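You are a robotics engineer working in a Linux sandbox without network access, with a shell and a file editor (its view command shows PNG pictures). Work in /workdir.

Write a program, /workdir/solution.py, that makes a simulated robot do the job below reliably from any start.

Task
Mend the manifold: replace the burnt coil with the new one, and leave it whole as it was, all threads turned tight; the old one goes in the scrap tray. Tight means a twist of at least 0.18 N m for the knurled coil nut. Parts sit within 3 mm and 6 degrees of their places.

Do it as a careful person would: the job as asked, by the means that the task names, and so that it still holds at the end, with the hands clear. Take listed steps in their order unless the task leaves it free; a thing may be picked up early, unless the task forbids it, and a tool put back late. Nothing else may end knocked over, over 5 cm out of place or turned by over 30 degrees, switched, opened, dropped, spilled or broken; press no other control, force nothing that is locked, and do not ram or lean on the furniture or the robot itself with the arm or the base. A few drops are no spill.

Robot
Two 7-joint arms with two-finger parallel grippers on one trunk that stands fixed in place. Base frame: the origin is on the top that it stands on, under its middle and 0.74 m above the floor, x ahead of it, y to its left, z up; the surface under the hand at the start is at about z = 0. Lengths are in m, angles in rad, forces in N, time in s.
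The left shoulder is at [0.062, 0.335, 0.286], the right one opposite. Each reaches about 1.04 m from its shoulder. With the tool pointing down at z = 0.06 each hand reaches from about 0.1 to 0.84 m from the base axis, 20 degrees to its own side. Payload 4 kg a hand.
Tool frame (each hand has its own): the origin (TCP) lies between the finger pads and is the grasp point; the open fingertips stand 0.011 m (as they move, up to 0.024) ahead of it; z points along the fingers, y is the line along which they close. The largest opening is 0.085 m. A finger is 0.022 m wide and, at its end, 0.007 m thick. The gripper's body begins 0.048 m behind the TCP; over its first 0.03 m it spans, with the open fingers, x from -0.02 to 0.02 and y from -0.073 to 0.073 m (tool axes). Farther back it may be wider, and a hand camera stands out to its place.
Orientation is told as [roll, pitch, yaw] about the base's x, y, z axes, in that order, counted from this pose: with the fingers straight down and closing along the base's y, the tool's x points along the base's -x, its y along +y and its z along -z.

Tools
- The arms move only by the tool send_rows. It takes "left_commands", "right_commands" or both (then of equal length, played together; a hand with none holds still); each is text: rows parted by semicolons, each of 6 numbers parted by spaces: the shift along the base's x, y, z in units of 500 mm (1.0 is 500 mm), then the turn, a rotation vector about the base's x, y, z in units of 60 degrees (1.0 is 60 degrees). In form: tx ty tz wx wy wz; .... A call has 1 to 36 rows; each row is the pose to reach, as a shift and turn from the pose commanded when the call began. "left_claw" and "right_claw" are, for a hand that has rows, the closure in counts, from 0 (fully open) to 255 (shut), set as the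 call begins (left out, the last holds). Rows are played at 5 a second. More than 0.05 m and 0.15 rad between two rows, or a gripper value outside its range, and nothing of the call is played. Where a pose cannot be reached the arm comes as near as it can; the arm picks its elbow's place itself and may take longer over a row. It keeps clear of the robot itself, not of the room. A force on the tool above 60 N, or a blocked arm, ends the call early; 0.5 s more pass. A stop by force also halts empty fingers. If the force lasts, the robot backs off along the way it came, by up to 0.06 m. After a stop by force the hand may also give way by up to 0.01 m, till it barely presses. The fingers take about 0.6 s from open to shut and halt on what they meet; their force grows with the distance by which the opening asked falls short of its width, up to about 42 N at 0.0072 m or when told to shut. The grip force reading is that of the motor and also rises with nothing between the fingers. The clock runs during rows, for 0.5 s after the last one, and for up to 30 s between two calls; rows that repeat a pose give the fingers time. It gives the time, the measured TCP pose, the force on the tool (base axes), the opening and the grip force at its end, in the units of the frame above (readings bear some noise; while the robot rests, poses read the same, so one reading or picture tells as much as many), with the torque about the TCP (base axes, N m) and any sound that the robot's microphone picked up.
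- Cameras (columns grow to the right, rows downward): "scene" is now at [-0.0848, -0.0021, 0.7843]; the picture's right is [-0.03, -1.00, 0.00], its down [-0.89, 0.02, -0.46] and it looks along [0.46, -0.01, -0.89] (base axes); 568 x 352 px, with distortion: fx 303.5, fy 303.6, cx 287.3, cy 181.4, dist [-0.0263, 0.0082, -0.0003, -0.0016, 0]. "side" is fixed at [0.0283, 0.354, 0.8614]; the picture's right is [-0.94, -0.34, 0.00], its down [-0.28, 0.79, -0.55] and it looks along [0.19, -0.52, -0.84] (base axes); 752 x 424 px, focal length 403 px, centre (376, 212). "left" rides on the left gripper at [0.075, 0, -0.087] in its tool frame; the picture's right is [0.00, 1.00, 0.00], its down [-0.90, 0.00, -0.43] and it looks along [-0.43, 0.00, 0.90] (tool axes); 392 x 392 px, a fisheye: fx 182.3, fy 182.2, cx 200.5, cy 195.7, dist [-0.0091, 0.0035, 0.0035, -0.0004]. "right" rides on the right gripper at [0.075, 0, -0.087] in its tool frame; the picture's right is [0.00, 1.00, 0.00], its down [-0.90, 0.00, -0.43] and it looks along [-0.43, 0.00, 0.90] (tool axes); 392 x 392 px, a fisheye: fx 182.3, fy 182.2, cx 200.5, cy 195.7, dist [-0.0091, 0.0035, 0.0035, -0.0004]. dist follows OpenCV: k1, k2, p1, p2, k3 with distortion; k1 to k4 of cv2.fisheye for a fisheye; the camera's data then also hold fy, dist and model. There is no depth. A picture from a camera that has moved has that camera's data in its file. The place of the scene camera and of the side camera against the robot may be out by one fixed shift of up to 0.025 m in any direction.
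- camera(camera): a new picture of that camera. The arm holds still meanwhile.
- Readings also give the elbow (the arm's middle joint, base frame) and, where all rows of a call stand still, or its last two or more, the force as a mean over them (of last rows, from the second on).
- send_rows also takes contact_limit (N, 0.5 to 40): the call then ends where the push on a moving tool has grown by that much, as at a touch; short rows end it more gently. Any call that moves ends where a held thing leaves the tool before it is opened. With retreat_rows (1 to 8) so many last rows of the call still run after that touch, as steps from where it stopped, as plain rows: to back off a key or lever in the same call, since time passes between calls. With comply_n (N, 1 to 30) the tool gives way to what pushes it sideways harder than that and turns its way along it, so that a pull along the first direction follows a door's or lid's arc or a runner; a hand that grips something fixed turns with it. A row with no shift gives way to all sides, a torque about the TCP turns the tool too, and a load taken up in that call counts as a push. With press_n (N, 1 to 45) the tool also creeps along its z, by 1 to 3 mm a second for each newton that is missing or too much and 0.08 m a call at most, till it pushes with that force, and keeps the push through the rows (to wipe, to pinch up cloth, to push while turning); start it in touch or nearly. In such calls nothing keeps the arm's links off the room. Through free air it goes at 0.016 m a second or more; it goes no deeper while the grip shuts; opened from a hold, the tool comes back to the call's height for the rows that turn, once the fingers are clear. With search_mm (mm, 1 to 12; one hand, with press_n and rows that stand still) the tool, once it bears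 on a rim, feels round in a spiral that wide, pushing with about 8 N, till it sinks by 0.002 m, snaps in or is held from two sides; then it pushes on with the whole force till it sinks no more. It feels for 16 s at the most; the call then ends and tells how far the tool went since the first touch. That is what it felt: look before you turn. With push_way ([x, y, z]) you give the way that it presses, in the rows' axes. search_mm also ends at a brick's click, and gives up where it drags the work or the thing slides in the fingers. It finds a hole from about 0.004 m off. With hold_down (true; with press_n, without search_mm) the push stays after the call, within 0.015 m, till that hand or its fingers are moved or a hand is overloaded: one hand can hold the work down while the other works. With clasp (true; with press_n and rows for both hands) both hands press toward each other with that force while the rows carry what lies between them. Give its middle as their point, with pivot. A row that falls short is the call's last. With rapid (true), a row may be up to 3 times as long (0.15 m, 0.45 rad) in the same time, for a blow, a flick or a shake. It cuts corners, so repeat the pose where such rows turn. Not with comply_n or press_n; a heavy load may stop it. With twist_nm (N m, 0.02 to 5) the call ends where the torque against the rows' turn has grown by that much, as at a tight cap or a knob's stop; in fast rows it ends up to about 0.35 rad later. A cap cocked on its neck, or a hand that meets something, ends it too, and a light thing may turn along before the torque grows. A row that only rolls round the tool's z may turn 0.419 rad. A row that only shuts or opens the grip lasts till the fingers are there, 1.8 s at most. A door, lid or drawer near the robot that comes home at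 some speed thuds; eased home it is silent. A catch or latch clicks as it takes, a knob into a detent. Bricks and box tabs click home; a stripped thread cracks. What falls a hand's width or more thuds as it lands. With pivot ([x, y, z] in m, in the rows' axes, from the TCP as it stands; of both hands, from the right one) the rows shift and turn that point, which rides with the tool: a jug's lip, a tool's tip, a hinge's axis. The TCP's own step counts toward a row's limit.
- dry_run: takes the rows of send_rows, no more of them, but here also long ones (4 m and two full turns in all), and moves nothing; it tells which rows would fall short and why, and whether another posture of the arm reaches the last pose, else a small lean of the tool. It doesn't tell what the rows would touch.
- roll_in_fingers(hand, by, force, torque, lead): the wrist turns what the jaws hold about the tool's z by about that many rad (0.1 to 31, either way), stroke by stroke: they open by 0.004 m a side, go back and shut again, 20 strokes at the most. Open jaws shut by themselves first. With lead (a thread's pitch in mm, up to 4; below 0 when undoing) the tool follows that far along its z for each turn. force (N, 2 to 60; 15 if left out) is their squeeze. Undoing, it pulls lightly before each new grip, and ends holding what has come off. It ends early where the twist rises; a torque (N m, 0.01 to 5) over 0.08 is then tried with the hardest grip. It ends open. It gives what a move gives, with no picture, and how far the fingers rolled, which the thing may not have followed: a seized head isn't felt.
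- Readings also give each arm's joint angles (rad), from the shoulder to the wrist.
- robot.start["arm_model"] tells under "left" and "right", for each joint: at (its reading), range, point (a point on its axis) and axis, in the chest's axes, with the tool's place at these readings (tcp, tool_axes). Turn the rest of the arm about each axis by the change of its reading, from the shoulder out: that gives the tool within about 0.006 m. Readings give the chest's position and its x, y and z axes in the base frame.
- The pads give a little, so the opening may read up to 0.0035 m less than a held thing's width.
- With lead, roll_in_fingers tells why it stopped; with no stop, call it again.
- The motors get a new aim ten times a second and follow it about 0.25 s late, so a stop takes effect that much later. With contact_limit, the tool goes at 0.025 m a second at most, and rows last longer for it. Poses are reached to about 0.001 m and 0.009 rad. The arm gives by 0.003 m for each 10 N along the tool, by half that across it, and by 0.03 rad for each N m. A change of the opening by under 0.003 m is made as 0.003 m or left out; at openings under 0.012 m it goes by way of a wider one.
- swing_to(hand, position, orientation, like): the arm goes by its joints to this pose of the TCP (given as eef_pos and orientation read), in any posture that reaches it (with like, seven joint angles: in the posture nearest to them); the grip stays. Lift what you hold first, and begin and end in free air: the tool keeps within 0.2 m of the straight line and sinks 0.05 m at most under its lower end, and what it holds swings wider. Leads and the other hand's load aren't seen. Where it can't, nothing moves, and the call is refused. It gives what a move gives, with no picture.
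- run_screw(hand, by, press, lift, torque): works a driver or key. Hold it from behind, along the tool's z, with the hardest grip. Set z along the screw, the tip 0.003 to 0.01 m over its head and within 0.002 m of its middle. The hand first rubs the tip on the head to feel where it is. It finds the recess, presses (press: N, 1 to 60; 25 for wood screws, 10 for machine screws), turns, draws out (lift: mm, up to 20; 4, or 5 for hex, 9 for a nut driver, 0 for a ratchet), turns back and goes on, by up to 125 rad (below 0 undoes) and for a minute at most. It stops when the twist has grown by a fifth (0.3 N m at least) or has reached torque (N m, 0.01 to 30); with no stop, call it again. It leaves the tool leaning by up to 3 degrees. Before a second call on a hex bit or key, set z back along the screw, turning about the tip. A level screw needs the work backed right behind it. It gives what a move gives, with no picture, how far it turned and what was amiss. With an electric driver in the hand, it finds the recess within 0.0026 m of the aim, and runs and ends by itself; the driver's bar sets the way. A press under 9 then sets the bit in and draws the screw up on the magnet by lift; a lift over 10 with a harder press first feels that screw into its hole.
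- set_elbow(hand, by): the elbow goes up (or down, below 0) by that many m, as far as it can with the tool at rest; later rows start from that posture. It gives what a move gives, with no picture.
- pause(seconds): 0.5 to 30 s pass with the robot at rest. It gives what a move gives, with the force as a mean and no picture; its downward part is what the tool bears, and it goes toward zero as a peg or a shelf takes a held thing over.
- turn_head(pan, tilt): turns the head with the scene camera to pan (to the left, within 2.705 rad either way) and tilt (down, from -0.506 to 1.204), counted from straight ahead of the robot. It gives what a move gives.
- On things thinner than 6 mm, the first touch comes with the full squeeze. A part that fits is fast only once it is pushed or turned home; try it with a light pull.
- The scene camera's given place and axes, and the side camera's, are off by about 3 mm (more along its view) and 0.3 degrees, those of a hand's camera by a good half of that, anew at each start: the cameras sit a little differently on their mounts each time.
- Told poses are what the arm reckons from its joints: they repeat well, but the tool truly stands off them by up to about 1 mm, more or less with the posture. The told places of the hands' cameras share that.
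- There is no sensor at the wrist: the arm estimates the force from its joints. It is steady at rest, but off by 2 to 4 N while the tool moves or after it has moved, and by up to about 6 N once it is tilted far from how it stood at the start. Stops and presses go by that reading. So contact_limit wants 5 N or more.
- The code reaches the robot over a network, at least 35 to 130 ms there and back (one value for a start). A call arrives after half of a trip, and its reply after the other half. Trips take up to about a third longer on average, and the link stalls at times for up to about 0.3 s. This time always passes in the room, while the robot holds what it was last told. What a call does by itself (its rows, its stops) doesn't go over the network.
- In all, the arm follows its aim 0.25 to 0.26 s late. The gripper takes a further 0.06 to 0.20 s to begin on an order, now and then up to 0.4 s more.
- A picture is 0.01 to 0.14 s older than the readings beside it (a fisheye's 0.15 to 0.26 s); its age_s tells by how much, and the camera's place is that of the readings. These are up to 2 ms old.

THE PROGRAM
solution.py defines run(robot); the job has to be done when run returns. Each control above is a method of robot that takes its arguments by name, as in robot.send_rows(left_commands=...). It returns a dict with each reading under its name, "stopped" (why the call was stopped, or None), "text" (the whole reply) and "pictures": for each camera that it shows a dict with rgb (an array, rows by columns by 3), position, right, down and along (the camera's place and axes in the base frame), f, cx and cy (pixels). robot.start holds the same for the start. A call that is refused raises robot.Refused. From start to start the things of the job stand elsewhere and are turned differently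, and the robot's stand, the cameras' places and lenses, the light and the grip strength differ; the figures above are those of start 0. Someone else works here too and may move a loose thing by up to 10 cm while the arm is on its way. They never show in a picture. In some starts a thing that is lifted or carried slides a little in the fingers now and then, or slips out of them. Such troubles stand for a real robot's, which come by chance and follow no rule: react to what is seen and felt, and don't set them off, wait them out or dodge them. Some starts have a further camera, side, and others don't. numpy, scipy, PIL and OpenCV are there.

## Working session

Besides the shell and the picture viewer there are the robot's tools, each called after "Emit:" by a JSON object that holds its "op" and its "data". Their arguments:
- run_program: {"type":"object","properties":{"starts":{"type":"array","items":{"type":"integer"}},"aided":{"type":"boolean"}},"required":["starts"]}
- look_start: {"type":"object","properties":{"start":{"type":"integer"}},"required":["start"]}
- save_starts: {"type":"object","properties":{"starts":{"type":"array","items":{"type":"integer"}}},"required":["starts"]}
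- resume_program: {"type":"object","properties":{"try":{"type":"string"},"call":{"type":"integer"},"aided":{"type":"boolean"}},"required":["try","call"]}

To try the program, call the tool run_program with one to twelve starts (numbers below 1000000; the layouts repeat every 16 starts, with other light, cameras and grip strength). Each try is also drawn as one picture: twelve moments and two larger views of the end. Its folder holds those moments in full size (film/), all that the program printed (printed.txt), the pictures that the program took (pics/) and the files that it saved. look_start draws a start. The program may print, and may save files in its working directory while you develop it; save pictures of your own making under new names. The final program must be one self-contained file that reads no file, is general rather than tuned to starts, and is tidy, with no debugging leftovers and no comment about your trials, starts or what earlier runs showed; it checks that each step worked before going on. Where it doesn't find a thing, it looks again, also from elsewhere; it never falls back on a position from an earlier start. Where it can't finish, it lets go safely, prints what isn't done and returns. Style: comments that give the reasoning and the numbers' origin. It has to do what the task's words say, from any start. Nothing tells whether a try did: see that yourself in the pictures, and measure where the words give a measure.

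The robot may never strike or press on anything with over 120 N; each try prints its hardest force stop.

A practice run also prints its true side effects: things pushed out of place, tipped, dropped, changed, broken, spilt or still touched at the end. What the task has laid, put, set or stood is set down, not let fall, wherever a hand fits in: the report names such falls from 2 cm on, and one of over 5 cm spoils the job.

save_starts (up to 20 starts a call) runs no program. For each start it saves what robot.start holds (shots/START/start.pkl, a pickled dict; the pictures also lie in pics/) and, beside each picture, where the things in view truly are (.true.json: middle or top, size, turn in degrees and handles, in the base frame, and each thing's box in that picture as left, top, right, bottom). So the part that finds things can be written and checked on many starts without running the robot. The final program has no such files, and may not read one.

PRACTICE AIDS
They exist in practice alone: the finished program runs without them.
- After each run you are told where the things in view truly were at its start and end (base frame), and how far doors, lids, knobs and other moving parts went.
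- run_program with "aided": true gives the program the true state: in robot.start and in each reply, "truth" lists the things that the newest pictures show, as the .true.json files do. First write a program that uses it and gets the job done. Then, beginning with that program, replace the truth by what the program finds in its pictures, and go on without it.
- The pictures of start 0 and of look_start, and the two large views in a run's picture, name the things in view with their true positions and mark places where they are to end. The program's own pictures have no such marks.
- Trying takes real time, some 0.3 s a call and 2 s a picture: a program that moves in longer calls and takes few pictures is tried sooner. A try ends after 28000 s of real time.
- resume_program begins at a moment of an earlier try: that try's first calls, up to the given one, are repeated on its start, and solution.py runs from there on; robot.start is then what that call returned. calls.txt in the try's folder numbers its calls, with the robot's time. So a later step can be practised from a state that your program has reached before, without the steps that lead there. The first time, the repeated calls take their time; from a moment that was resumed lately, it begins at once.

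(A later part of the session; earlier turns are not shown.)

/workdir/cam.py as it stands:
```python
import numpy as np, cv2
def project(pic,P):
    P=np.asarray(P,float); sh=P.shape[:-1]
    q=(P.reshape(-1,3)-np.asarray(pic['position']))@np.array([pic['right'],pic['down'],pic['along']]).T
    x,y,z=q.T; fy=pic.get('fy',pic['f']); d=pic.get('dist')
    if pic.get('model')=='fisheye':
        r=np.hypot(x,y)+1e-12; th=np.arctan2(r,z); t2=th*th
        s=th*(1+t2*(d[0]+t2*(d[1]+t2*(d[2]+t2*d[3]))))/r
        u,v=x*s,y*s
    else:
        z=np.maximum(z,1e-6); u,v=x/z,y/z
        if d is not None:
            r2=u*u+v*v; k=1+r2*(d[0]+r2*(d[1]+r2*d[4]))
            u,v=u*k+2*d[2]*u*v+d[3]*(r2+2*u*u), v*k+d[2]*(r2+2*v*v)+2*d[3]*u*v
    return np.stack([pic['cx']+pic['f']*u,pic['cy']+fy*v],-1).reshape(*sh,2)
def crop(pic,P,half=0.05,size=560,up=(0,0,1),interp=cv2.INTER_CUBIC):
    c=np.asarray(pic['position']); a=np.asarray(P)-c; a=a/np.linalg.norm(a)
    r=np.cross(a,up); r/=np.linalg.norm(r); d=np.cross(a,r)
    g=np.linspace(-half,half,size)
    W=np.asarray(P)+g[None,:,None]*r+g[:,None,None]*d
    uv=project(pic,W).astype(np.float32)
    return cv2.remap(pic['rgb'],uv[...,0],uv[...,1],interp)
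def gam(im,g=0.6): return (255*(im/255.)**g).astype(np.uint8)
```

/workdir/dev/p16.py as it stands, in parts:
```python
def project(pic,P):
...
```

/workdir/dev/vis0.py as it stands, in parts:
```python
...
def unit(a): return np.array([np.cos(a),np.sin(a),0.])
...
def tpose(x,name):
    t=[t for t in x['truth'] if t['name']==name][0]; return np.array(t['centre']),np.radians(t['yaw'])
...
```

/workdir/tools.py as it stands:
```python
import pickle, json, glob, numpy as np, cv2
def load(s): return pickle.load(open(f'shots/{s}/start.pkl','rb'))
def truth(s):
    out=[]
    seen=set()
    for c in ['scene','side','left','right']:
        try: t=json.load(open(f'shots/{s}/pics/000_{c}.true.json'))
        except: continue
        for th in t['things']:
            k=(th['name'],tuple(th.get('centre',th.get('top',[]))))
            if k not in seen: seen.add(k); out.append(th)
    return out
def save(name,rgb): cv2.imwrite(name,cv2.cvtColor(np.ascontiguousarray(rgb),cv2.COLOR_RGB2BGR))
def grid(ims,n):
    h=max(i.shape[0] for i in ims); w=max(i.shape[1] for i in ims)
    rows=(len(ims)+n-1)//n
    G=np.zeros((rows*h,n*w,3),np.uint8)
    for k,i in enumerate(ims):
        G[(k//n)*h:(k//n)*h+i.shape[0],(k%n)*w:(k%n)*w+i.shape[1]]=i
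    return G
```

Emit:
{"op": "run_program", "data": {"starts": [6,8,15,22,31,1,11,13], "aided": true}}

```text
start 6: the program ran to its end; ended at 538 s after 479 calls; force stops 0; side effects: none; picture: runs/020_start6/film.png
truly, at the start (base frame, m): manifold base middle [0.265, -0.027, 0.052], turned -84.0 degrees; new coil middle [0.238, 0.147, 0.018], turned -97.0 degrees; blue coil middle [0.267, -0.069, 0.06], turned -84.0 degrees; knurled coil nut middle [0.26, 0.015, 0.084], turned -84.0 degrees; drain elbow middle [0.267, 0.016, 0.103], turned -84.0 degrees; knurled coil nut middle [0.269, -0.069, 0.084], turned -84.0 degrees; drain elbow middle [0.276, -0.068, 0.103], turned -84.0 degrees; burnt coil middle [0.258, 0.015, 0.06], turned -84.0 degrees; scrap top [0.209, -0.249, 0.004], turned -93.0 degrees; manifold leaflet middle [0.493, -0.006, 0.133], turned -94.0 degrees; scrap tray middle [0.209, -0.249, 0.015], turned -93.0 degrees; panel dial middle [0.279, 0.42, 0.017], turned -90.0 degrees; spare coil board middle [0.096, 0.169, 0.004], turned -61.0 degrees
truly, at the end (base frame, m): manifold base middle [0.264, -0.027, 0.052], turned -84.0 degrees; new coil middle [0.238, 0.147, 0.018], turned -97.0 degrees; blue coil middle [0.267, -0.069, 0.06], turned -84.0 degrees; knurled coil nut middle [0.139, -0.15, 0.007], turned 174.0 degrees; drain elbow middle [0.163, -0.069, 0.01], turned -84.0 degrees; knurled coil nut middle [0.269, -0.069, 0.084], turned -84.0 degrees; drain elbow middle [0.276, -0.068, 0.103], turned -84.0 degrees; burnt coil middle [0.208, -0.249, 0.022], turned -84.0 degrees; scrap top [0.209, -0.249, 0.004], turned -93.0 degrees; spare coil board middle [0.096, 0.169, 0.004], turned -61.0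 degrees; manifold leaflet middle [0.493, -0.006, 0.133], turned -94.0 degrees; trim ring middle [0.231, 0.42, 0.018], turned -90.0 degrees; panel dial middle [0.279, 0.42, 0.017], turned -90.0 degrees; panel dial rack middle [0.271, 0.455, 0.009], turned -90.0 degrees; display bezel middle [0.319, 0.455, 0.013], turned -90.0 degrees; panel dial middle [0.279, 0.49, 0.017], turned -90.0 degrees

start 8: the program ran to its end; ended at 337 s after 247 calls; force stops 0; side effects: none; picture: runs/020_start8/film.png
truly, at the start (base frame, m): manifold base middle [0.218, -0.032, 0.052], turned -54.0 degrees; new coil middle [0.176, 0.16, 0.026], turned 69.0 degrees; blue coil middle [0.241, -0.067, 0.06], turned -54.0 degrees; knurled coil nut middle [0.194, 0.003, 0.084], turned -54.0 degrees; drain elbow middle [0.2, 0.007, 0.103], turned -54.0 degrees; knurled coil nut middle [0.243, -0.066, 0.084], turned -54.0 degrees; drain elbow middle [0.249, -0.062, 0.103], turned -54.0 degrees; burnt coil middle [0.192, 0.001, 0.06], turned -54.0 degrees; scrap top [0.23, -0.259, 0.004], turned -112.0 degrees; manifold leaflet middle [0.442, -0.054, 0.133], turned -90.0 degrees; scrap tray middle [0.23, -0.259, 0.015], turned -112.0 degrees; panel dial middle [0.279, 0.42, 0.017], turned -90.0 degrees; spare coil board middle [0.099, 0.192, 0.004], turned -81.0 degrees
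truly, at the end (base frame, m): manifold base middle [0.218, -0.032, 0.052], turned -54.0 degrees; new coil middle [0.176, 0.16, 0.026], turned 69.0 degrees; blue coil middle [0.241, -0.067, 0.06], turned -54.0 degrees; knurled coil nut middle [0.135, -0.111, 0.007], turned -113.0 degrees; drain elbow middle [0.287, 0.074, 0.01], turned -54.0 degrees; knurled coil nut middle [0.243, -0.066, 0.084], turned -54.0 degrees; drain elbow middle [0.248, -0.062, 0.103], turned -54.0 degrees; burnt coil middle [0.192, 0.001, 0.06], turned -57.0 degrees; scrap top [0.23, -0.259, 0.004], turned -112.0 degrees; manifold leaflet middle [0.442, -0.054, 0.133], turned -90.0 degrees; spare coil board middle [0.099, 0.192, 0.004], turned -81.0 degrees; scrap tray middle [0.23, -0.259, 0.015], turned -112.0 degrees; trim ring middle [0.231, 0.42, 0.018], turned -90.0 degrees; panel dial middle [0.279, 0.42, 0.017], turned -90.0 degrees
FAIL burnt lift stopped in row 10 (left hand): the held thing left the tool; the commanded pose is now the measured one

start 15: the program ran to its end; ended at 583 s after 475 calls; force stops 0; side effects: none; picture: runs/020_start15/film.png
truly, at the start (base frame, m): manifold base middle [0.157, -0.023, 0.052], turned -124.0 degrees; new coil middle [0.17, 0.129, 0.026], turned -70.0 degrees; blue coil middle [0.132, -0.056, 0.06], turned -124.0 degrees; knurled coil nut middle [0.181, 0.012, 0.084], turned -124.0 degrees; drain elbow middle [0.187, 0.008, 0.103], turned -124.0 degrees; knurled coil nut middle [0.134, -0.058, 0.084], turned -124.0 degrees; drain elbow middle [0.139, -0.061, 0.103], turned -124.0 degrees; burnt coil middle [0.179, 0.013, 0.06], turned -124.0 degrees; scrap top [0.22, -0.282, 0.004], turned -110.0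 degrees; manifold leaflet middle [0.426, 0.051, 0.133], turned -77.0 degrees; scrap tray middle [0.22, -0.282, 0.015], turned -110.0 degrees
truly, at the end (base frame, m): manifold base middle [0.157, -0.023, 0.052], turned -124.0 degrees; new coil middle [0.17, 0.129, 0.026], turned -70.0 degrees; blue coil middle [0.132, -0.056, 0.06], turned -124.0 degrees; knurled coil nut middle [0.22, -0.131, 0.007], turned 100.0 degrees; drain elbow middle [0.27, -0.067, 0.01], turned -124.0 degrees; knurled coil nut middle [0.134, -0.057, 0.084], turned -124.0 degrees; drain elbow middle [0.139, -0.061, 0.103], turned -124.0 degrees; burnt coil middle [0.218, -0.282, 0.022], turned -124.0 degrees; scrap top [0.22, -0.282, 0.004], turned -110.0 degrees; scrap tray middle [0.22, -0.282, 0.015], turned -110.0 degrees; manifold leaflet middle [0.426, 0.051, 0.133], turned -77.0 degrees; spare coil board middle [0.154, 0.158, 0.004], turned -90.0 degrees

start 22: the program ran to its end; ended at 536 s after 476 calls; force stops 0; side effects: none; picture: runs/020_start22/film.png
truly, at the start (base frame, m): manifold base middle [0.265, -0.027, 0.052], turned -84.0 degrees; new coil middle [0.238, 0.147, 0.018], turned -97.0 degrees; blue coil middle [0.267, -0.069, 0.06], turned -84.0 degrees; knurled coil nut middle [0.26, 0.015, 0.084], turned -84.0 degrees; drain elbow middle [0.267, 0.016, 0.103], turned -84.0 degrees; knurled coil nut middle [0.269, -0.069, 0.084], turned -84.0 degrees; drain elbow middle [0.276, -0.068, 0.103], turned -84.0 degrees; burnt coil middle [0.258, 0.015, 0.06], turned -84.0 degrees; scrap top [0.209, -0.249, 0.004], turned -93.0 degrees; manifold leaflet middle [0.493, -0.006, 0.133], turned -94.0 degrees; scrap tray middle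 [0.209, -0.249, 0.015], turned -93.0 degrees
truly, at the end (base frame, m): manifold base middle [0.265, -0.027, 0.052], turned -84.0 degrees; new coil middle [0.238, 0.147, 0.018], turned -97.0 degrees; blue coil middle [0.267, -0.069, 0.06], turned -84.0 degrees; knurled coil nut middle [0.12, -0.142, 0.007], turned 175.0 degrees; drain elbow middle [0.163, -0.069, 0.01], turned -84.0 degrees; knurled coil nut middle [0.269, -0.069, 0.084], turned -84.0 degrees; drain elbow middle [0.276, -0.068, 0.103], turned -84.0 degrees; burnt coil middle [0.208, -0.25, 0.022], turned -84.0 degrees; scrap top [0.209, -0.249, 0.004], turned -93.0 degrees; spare coil board middle [0.096, 0.169, 0.004], turned -61.0 degrees; manifold leaflet middle [0.493, -0.006, 0.133], turned -94.0 degrees; trim ring middle [0.231, 0.42, 0.018], turned -90.0 degrees; panel dial middle [0.279, 0.42, 0.017], turned -90.0 degrees; panel dial rack middle [0.271, 0.455, 0.009], turned -90.0 degrees; display bezel middle [0.319, 0.455, 0.013], turned -90.0 degrees; trim ring middle [0.231, 0.49, 0.018], turned -90.0 degrees

start 31: the program ran to its end; ended at 375 s after 269 calls; force stops 0; side effects: vb base is still touched; picture: runs/020_start31/film.png
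truly, at the start (base frame, m): manifold base middle [0.157, -0.023, 0.052], turned -124.0 degrees; new coil middle [0.17, 0.129, 0.026], turned -70.0 degrees; blue coil middle [0.132, -0.056, 0.06], turned -124.0 degrees; knurled coil nut middle [0.181, 0.012, 0.084], turned -124.0 degrees; drain elbow middle [0.187, 0.008, 0.103], turned -124.0 degrees; knurled coil nut middle [0.134, -0.058, 0.084], turned -124.0 degrees; drain elbow middle [0.139, -0.061, 0.103], turned -124.0 degrees; burnt coil middle [0.179, 0.013, 0.06], turned -124.0 degrees; scrap top [0.22, -0.282, 0.004], turned -110.0 degrees; manifold leaflet middle [0.426, 0.051, 0.133], turned -77.0 degrees; scrap tray middle [0.22, -0.282, 0.015], turned -110.0 degrees
truly, at the end (base frame, m): manifold base middle [0.157, -0.023, 0.052], turned -124.0 degrees; new coil middle [0.17, 0.129, 0.026], turned -70.0 degrees; blue coil middle [0.132, -0.056, 0.06], turned -124.0 degrees; knurled coil nut middle [0.26, 0.111, 0.007], turned -172.0 degrees; drain elbow middle [0.27, -0.067, 0.01], turned -124.0 degrees; knurled coil nut middle [0.134, -0.057, 0.084], turned -124.0 degrees; drain elbow middle [0.139, -0.061, 0.103], turned -124.0 degrees; burnt coil middle [0.179, 0.013, 0.06], turned -125.0 degrees; scrap top [0.22, -0.282, 0.004], turned -110.0 degrees; spare coil board middle [0.154, 0.158, 0.004], turned -90.0 degrees; manifold leaflet middle [0.426, 0.051, 0.133], turned -77.0 degrees; scrap tray middle [0.22, -0.282, 0.015], turned -110.0 degrees; trim ring middle [0.231, 0.42, 0.018], turned -90.0 degrees; panel dial middle [0.279, 0.42, 0.017], turned -90.0 degrees
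FAIL burnt lift stopped in row 7 (left hand): the held thing left the tool; the commanded pose is now the measured one

start 1: the program ran to its end; ended at 314 s after 235 calls; force stops 0; side effects: none; picture: runs/020_start1/film.png
truly, at the start (base frame, m): manifold base middle [0.164, 0.083, 0.052], turned -109.0 degrees; new coil middle [0.232, 0.331, 0.026], turned -58.0 degrees; blue coil middle [0.149, 0.044, 0.06], turned -109.0 degrees; knurled coil nut middle [0.178, 0.123, 0.084], turned -109.0 degrees; drain elbow middle [0.185, 0.12, 0.103], turned -109.0 degrees; knurled coil nut middle [0.15, 0.044, 0.084], turned -109.0 degrees; drain elbow middle [0.157, 0.041, 0.103], turned -109.0 degrees; burnt coil middle [0.176, 0.123, 0.06], turned -109.0 degrees; scrap top [0.198, -0.159, 0.004], turned -101.0 degrees; manifold leaflet middle [0.466, -0.061, 0.133], turned -93.0 degrees; display bezel middle [0.319, 0.555, 0.013], turned -90.0 degrees; panel dial middle [0.279, 0.52, 0.017], turned -90.0 degrees; fascia middle [0.391, 0.65, 0.02], turned -90.0 degrees; scrap tray middle [0.198, -0.159, 0.015], turned -101.0 degrees; panel dial rack middle [0.271, 0.555, 0.009], turned -90.0 degrees; panel dial middle [0.279, 0.59, 0.017], turned -90.0 degrees
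truly, at the end (base frame, m): manifold base middle [0.164, 0.083, 0.052], turned -109.0 degrees; new coil middle [0.232, 0.331, 0.026], turned -58.0 degrees; blue coil middle [0.149, 0.044, 0.06], turned -109.0 degrees; knurled coil nut middle [0.288, 0.166, 0.007], turned -127.0 degrees; drain elbow middle [0.283, 0.068, 0.01], turned -109.0 degrees; knurled coil nut middle [0.15, 0.044, 0.084], turned -109.0 degrees; drain elbow middle [0.157, 0.041, 0.103], turned -109.0 degrees; burnt coil middle [0.176, 0.124, 0.06], turned -109.0 degrees; scrap top [0.198, -0.159, 0.004], turned -101.0 degrees; spare coil board middle [0.208, 0.274, 0.004], turned -80.0 degrees; scrap tray middle [0.198, -0.159, 0.015], turned -101.0 degrees; manifold leaflet middle [0.466, -0.061, 0.133], turned -93.0 degrees; trim ring middle [0.231, 0.52, 0.018], turned -90.0 degrees; panel dial middle [0.279, 0.52, 0.017], turned -90.0 degrees
FAIL burnt left hand out of reach, approached as far as the arm can: row 1 (row 1: joint 1 at its end (1 is at the shoulder); short by 0.014 m and 0.0 rad)

start 11: the program ran to its end; ended at 345 s after 246 calls; force stops 0; side effects: vb base is still touched; picture: runs/020_start11/film.png
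truly, at the start (base frame, m): manifold base middle [0.187, 0.021, 0.052], turned -116.0 degrees; new coil middle [0.151, 0.242, 0.026], turned 99.0 degrees; blue coil middle [0.167, -0.016, 0.06], turned -116.0 degrees; knurled coil nut middle [0.205, 0.059, 0.084], turned -116.0 degrees; drain elbow middle [0.212, 0.056, 0.103], turned -116.0 degrees; knurled coil nut middle [0.169, -0.017, 0.084], turned -116.0 degrees; drain elbow middle [0.175, -0.02, 0.103], turned -116.0 degrees; burnt coil middle [0.204, 0.06, 0.06], turned -116.0 degrees; scrap top [0.134, -0.179, 0.004], turned -79.0 degrees; manifold leaflet middle [0.454, 0.113, 0.133], turned -106.0 degrees; spare coil board middle [0.21, 0.284, 0.004], turned -86.0 degrees; scrap tray middle [0.134, -0.179, 0.015], turned -79.0 degrees
truly, at the end (base frame, m): manifold base middle [0.186, 0.022, 0.052], turned -115.0 degrees; new coil middle [0.151, 0.242, 0.026], turned 99.0 degrees; blue coil middle [0.167, -0.015, 0.06], turned -115.0 degrees; knurled coil nut middle [0.268, -0.082, 0.007], turned 107.0 degrees; drain elbow middle [0.295, 0.153, 0.01], turned -26.0 degrees; knurled coil nut middle [0.168, -0.016, 0.084], turned -115.0 degrees; drain elbow middle [0.175, -0.019, 0.103], turned -115.0 degrees; burnt coil middle [0.203, 0.061, 0.06], turned -114.0 degrees; scrap top [0.134, -0.179, 0.004], turned -79.0 degrees; manifold leaflet middle [0.454, 0.113, 0.133], turned -106.0 degrees; spare coil board middle [0.21, 0.284, 0.004], turned -86.0 degrees; scrap tray middle [0.134, -0.179, 0.015], turned -79.0 degrees
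FAIL burnt lift stopped in row 6 (left hand): the held thing left the tool; the commanded pose is now the measured one

start 13: the program ran to its end; ended at 532 s after 437 calls; force stops 0; side effects: none; picture: runs/020_start13/film.png
truly, at the start (base frame, m): manifold base middle [0.263, 0.101, 0.052], turned -78.0 degrees; new coil middle [0.145, 0.289, 0.026], turned 80.0 degrees; blue coil middle [0.269, 0.06, 0.06], turned -78.0 degrees; knurled coil nut middle [0.254, 0.142, 0.084], turned -78.0 degrees; drain elbow middle [0.261, 0.144, 0.103], turned -78.0 degrees; knurled coil nut middle [0.271, 0.06, 0.084], turned -78.0 degrees; drain elbow middle [0.278, 0.061, 0.103], turned -78.0 degrees; burnt coil middle [0.252, 0.142, 0.06], turned -78.0 degrees; scrap top [0.121, -0.146, 0.004], turned -55.0 degrees; manifold leaflet middle [0.47, 0.033, 0.133], turned -94.0 degrees; spare coil board middle [0.201, 0.288, 0.004], turned -98.0 degrees; panel dial middle [0.279, 0.52, 0.017], turned -90.0 degrees; display bezel middle [0.319, 0.555, 0.013], turned -90.0 degrees; trim ring middle [0.231, 0.52, 0.018], turned -90.0 degrees; scrap tray middle [0.121, -0.146, 0.015], turned -55.0 degrees; panel dial rack middle [0.271, 0.555, 0.009], turned -90.0 degrees
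truly, at the end (base frame, m): manifold base middle [0.261, 0.101, 0.052], turned -77.0 degrees; new coil middle [0.145, 0.289, 0.026], turned 80.0 degrees; blue coil middle [0.268, 0.06, 0.06], turned -77.0 degrees; knurled coil nut middle [0.226, -0.053, 0.007], turned 174.0 degrees; drain elbow middle [0.179, 0.007, 0.01], turned -78.0 degrees; knurled coil nut middle [0.27, 0.06, 0.084], turned -77.0 degrees; drain elbow middle [0.277, 0.062, 0.103], turned -77.0 degrees; burnt coil middle [0.12, -0.145, 0.022], turned -78.0 degrees; scrap top [0.121, -0.146, 0.004], turned -55.0 degrees; scrap tray middle [0.121, -0.146, 0.015], turned -55.0 degrees; manifold leaflet middle [0.47, 0.033, 0.133], turned -94.0 degrees; spare coil board middle [0.201, 0.288, 0.004], turned -98.0 degrees
```

```bash
cd /workdir && python3 dev/events.py runs/018_* runs/020_* 2>&1 | cut -c1-260; for s in 8 31 11; do tail -4 runs/020_start$s/out.txt | cut -c1-330; done; cat dev/events.py
```

```text
== runs/018_start0
  #143(141) new coil moved [0.092 0.227 0.022] 87.0 18 -> [0.093 0.249 0.018] 87.0 0 tcp [0.05 0.81 0.42] [0.09 0.22 0.06]
== runs/018_start1
  #33 drain elbow slid in hand [ 1.  -1.9 -0.6] dyaw -20 tilt 0->0 send_rows z 0.0595
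  #128 new coil slid in hand [ 0.3 -0.5  1.9] dyaw 0 tilt 0->0 send_rows z 0.0759
  #231 drain elbow slid in hand [-0.4 -0.1 -2.6] dyaw 0 tilt 0->1 send_rows z 0.1446
== runs/018_start10
== runs/018_start11
  #33 drain elbow slid in hand [ 1.2  2.4 -0.6] dyaw 22 tilt 0->1 send_rows z 0.0596
  #152(150) new coil LEFT HAND [ 0.296 -0.158  0.058] -116.0 0 -> [ 0.278 -0.194  0.018] -20.0 92 tcp [ 0.27 -0.1   0.19] [ 0.05 -0.81  0.42]
== runs/018_start2
== runs/018_start3
== runs/018_start4
== runs/018_start5
== runs/018_start6
  #84 knurled coil nut slid in hand [-1.9  0.3 -0.9] dyaw 0 tilt 1->0 send_rows z 0.1899
  #185 knurled coil nut slid in hand [ 0.2 -0.3  0.9] dyaw -5 tilt 0->0 send_rows z 0.104
== runs/018_start7
  #48 knurled coil nut slid in hand [-1.4  1.2  0.2] dyaw 1 tilt 0->0 send_rows z 0.1024
  #52 knurled coil nut slid in hand [-1.7  0.9 -1. ] dyaw -1 tilt 0->0 send_rows z 0.1027
  #96 knurled coil nut slid in hand [-1.6  0.9 -0.9] dyaw 0 tilt 0->0 send_rows z 0.1112
== runs/018_start8
  #84 knurled coil nut slid in hand [ 0.4 -0.6 -0.7] dyaw -14 tilt 0->0 send_rows z 0.092
  #126(124) new coil LEFT HAND [0.177 0.161 0.026] 69.0 0 -> [0.173 0.162 0.026] 68.0 0 tcp [0.05 0.81 0.42] [0.18 0.16 0.09]
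== runs/018_start9
  #141(140) burnt coil LEFT HAND [ 0.281 -0.147  0.207] -80.0 0 -> [ 0.316 -0.183  0.023] 146.0 31 tcp [0.05 0.81 0.42] [ 0.32 -0.18  0.33]
  #142(141) burnt coil moved [ 0.316 -0.183  0.023] 146.0 31 -> [ 0.324 -0.17   0.018] 146.0 0 tcp [0.05 0.81 0.42] [ 0.1 -0.6  0.3]
  #198(196) new coil moved [ 0.064 -0.239  0.022] 106.0 17 -> [ 0.067 -0.256  0.018] 106.0 0 tcp [ 0.06 -0.23  0.05] [ 0.05 -0.81  0.42]
== runs/020_start1
== runs/020_start11
== runs/020_start13
  #148 knurled coil nut slid in hand [-0.9 -1.5  0.6] dyaw -0 tilt 0->0 send_rows z 0.1072
  #168 knurled coil nut slid in hand [-0.5 -1.3  1. ] dyaw 0 tilt 1->1 send_rows z 0.112
  #172 knurled coil nut slid in hand [-0.3  2.1  0.1] dyaw 0 tilt 1->0 send_rows z 0.1898
  #238 burnt coil slid in hand [-0.5  1.2  4.9] dyaw 0 tilt 0->1 send_rows z 0.0797
== runs/020_start15
  #195 knurled coil nut slid in hand [ 0.6 -0.3 -2.9] dyaw 1 tilt 0->0 send_rows z 0.19
== runs/020_start22
== runs/020_start31
== runs/020_start6
== runs/020_start8
spot [ 0.136 -0.11   0.   ] 1398
nut touch l #184 t 274.6 p [0.1361, -0.1101, 0.026] o [-0.001, 0.0, 0.632] F [0.5, 0.7, 1.1] T [-0.1, 0.14, -0.07] w 0.026 stopped in row 6 (left hand): the force on the tool changed by as much as was asked; the commanded pose now lies on the row's line, as far along as the tool got
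burnt gripped l #245 t 333.9 p [0.1935, 0.0021, 0.0831] o [0.002, 0.0, 0.63] F [-0.1, 0.1, -0.2] T [-0.03, -0.06, -0.1] w 0.0331 
!! burnt lift stopped in row 10 (left hand): the held thing left the tool; the commanded pose is now the measured one
spot [0.26 0.11 0.  ] 1264
nut touch l #198 t 300.9 p [0.2601, 0.1105, 0.0264] o [0.002, -0.001, 0.981] F [0.4, -2.1, 0.0] T [0.45, 0.04, -0.19] w 0.0251 stopped in row 6 (left hand): the force on the tool changed by as much as was asked; the commanded pose now lies on the row's line, as far along as the tool got
burnt gripped l #267 t 372.6 p [0.1803, 0.0121, 0.0831] o [-0.002, 0.0, -0.593] F [-0.2, -0.4, 0.2] T [0.1, -0.03, -0.03] w 0.0329 
!! burnt lift stopped in row 7 (left hand): the held thing left the tool; the commanded pose is now the measured one
spot [ 0.268 -0.082  0.   ] 1638
nut touch l #183 t 282.2 p [0.2683, -0.0825, 0.0243] o [-0.002, 0.0, -0.452] F [-1.6, -0.3, 0.7] T [-0.13, -0.22, 0.02] w 0.0253 stopped in row 6 (left hand): the force on the tool changed by as much as was asked; the commanded pose now lies on the row's line, as far along as the tool got
burnt gripped l #244 t 343.0 p [0.2058, 0.0584, 0.0831] o [0.002, 0.0, -0.452] F [-0.8, -0.1, 0.4] T [-0.06, -0.14, 0.12] w 0.0326 
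!! burnt lift stopped in row 6 (left hand): the held thing left the tool; the commanded pose is now the measured one
import sys,pickle,glob,numpy as np
from scipy.spatial.transform import Rotation as Rot
for run in sys.argv[1:]:
    L=pickle.load(open(run+'/log.pkl','rb')); print('==',run)
    prev={}
    for d in L:
        if 'left_eef_pos' not in d or not d.get('truth'): continue
        T=d['truth']; items={}
        blue=[t for t in T if t['name']=='blue coil']
        if blue: bl=np.array(blue[0]['centre'])
        for t in T:
            if 'centre' not in t: continue
            n=t['name']
            if n in('knurled coil nut','drain elbow'):
                if np.linalg.norm((np.array(t['centre'])-bl)[:2])<0.015: continue
            elif n not in('new coil','burnt coil','scrap tray','manifold base','spare coil board'): continue
            items[n]=t
        for n,t in items.items():
            c=np.array(t['centre']); held=None
            for h in('left','right'):
                R=Rot.from_euler('xyz',d[h+'_orientation']).as_matrix()@np.diag([-1,1,-1]); loc=R.T@(c-d[h+'_eef_pos'])
                if np.linalg.norm(loc)<0.04 and d[h+'_finger_force']>10 and d[h+'_grip_width']>0.005 and n not in('manifold base',): 
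                    wd={'new coil':.0333,'burnt coil':.0333,'knurled coil nut':.0256,'drain elbow':.0158}.get(n,0)
                    if abs(d[h+'_grip_width']-wd)<0.003: held=(h,loc,(t['yaw']-np.degrees(d[h+'_orientation'][2]))%360)
            if n in prev:
                pc,pt,ph,pn=prev[n]
                if held and ph and held[0]==ph[0]:
                    dy=(held[2]-ph[2]+180)%360-180
                    if np.linalg.norm(held[1]-ph[1])>0.0016 or abs(t['tilt']-pt['tilt'])>1 or abs(dy)>3: print('  #%d %s slid in hand'%(d['n'],n),((held[1]-ph[1])*1000).round(1),'dyaw %.0f tilt %d->%d'%(dy,pt['tilt'],t['tilt']),d['call'],'z',d[held[0]+'_eef_pos'][2])
                elif not held and (np.linalg.norm(c-pc)>0.0025 or abs((t['yaw']-pt['yaw']+180)%360-180)>4):
                    print('  #%d(%d) %s'%(d['n'],pn,n),'LEFT HAND' if ph else 'moved',pc,pt['yaw'],pt['tilt'],'->',c,t['yaw'],t['tilt'],'tcp',np.round(d['left_eef_pos'],2),np.round(d['right_eef_pos'],2))
            prev[n]=(c,t,held,d['n'])
```

```bash
cd /workdir && cat > dev/v5.py <<'E'
from vis0 import *
for r in sorted(glob.glob('runs/020_*')):
    S=pickle.load(open(r+'/shots.pkl','rb'))
    for a,b in zip(S,S[1:]):
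        if a['tag'].endswith('early'):
            g=[cv2.cvtColor(x['pic']['rgb'],cv2.COLOR_RGB2GRAY) for x in(a,b)]
            p=cv2.goodFeaturesToTrack(g[0][:260],200,0.02,5); q,ok,_=cv2.calcOpticalFlowPyrLK(g[0],g[1],p,None)
            d=(q-p)[ok[:,0]>0,0]
            c=[t for t in a['truth'] if t['name']=='manifold base'][0]['centre']
            print(r[9:],np.median(d,0).round(2),np.percentile(np.linalg.norm(d,axis=1),90).round(2),'pred',(project(b['pic'],c)-project(a['pic'],c)).round(2),a['pic']['age_s'],b['pic']['age_s'])
    import collections
    print(collections.Counter(x['tag'] for x in S if x['tag'].startswith('V')))
E
python3 dev/v5.py
```

```text
start1 [-0.05 -0.  ] 0.14 pred [-0.15  0.1 ] 0.252 0.246
start1 [0.25 0.16] 1.19 pred [-0.07  0.  ] 0.246 0.23
Counter({'V full': 11, 'V noelbow': 11, 'V nonut': 11, 'V full early': 2})
start11 [-0.21  0.07] 0.93 pred [-0.1  0.1] 0.175 0.168
start11 [0.03 0.31] 0.71 pred [ 0.02 -0.01] 0.182 0.185
Counter({'V full': 12, 'V noelbow': 12, 'V nonut': 12, 'V full early': 2})
start13 [0.41 0.18] 1.25 pred [-0.03  0.09] 0.202 0.22
start13 [-0.16  0.1 ] 0.9 pred [-0.04 -0.02] 0.205 0.205
Counter({'V nut': 12, 'V full': 11, 'V noelbow': 11, 'V nonut': 11, 'V bare': 11, 'V elbow': 11, 'V tray': 10, 'V full early': 2})
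start15 [-0.08 -0.03] 0.72 pred [-0.12  0.05] 0.175 0.171
start15 [-0.  0.] 0.17 pred [0.01 0.05] 0.17 0.18
Counter({'V full': 14, 'V noelbow': 14, 'V nonut': 14, 'V bare': 14, 'V elbow': 11, 'V nut': 11, 'V tray': 9, 'V full early': 2})
start22 [0.1  0.12] 0.76 pred [0.09 0.09] 0.18 0.165
start22 [0.09 0.17] 1.39 pred [ 0.03 -0.  ] 0.171 0.167
Counter({'V elbow': 12, 'V full': 11, 'V noelbow': 11, 'V nonut': 11, 'V bare': 11, 'V nut': 11, 'V tray': 9, 'V coil': 9, 'V full early': 2})
start31 [-0.02 -0.05] 0.71 pred [ 0.01 -0.08] 0.257 0.255
start31 [0.04 0.21] 0.59 pred [-0.05 -0.01] 0.23 0.231
Counter({'V full': 14, 'V noelbow': 14, 'V nonut': 14, 'V full early': 2})
start6 [0.11 0.47] 1.12 pred [0.09 0.13] 0.225 0.228
start6 [ 0.33 -0.07] 0.84 pred [ 0.03 -0.15] 0.243 0.236
Counter({'V elbow': 12, 'V nut': 12, 'V full': 11, 'V noelbow': 11, 'V nonut': 11, 'V bare': 11, 'V tray': 9, 'V coil': 9, 'V full early': 2})
start8 [0.13 0.31] 0.78 pred [-0.18  0.05] 0.221 0.199
start8 [-0.28  0.11] 1.06 pred [-0.02 -0.04] 0.198 0.229
Counter({'V full': 12, 'V noelbow': 12, 'V nonut': 12, 'V full early': 2})
```

```bash
cd /workdir && cat > dev/v6.py <<'E'
from vis0 import *
S=pickle.load(open('runs/020_start15/shots.pkl','rb'))
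ims=[]
for tag,ks in (('V bare',(1,2,5,6,9,10)),('V nonut',(1,5,9)),('V noelbow',(2,6,10))):
    X=[x for x in S if x['tag']==tag]
    for k in ks:
        x=X[k]; c,y=tpose(x,'manifold base'); st=c-0.03*unit(y); st[2]=0.06
        ims.append(gam(crop(x['pic'],st,0.055,480),0.75))
save('v/a.png',grid(ims,4))
E
python3 dev/v6.py
```

```text
(no output)
```

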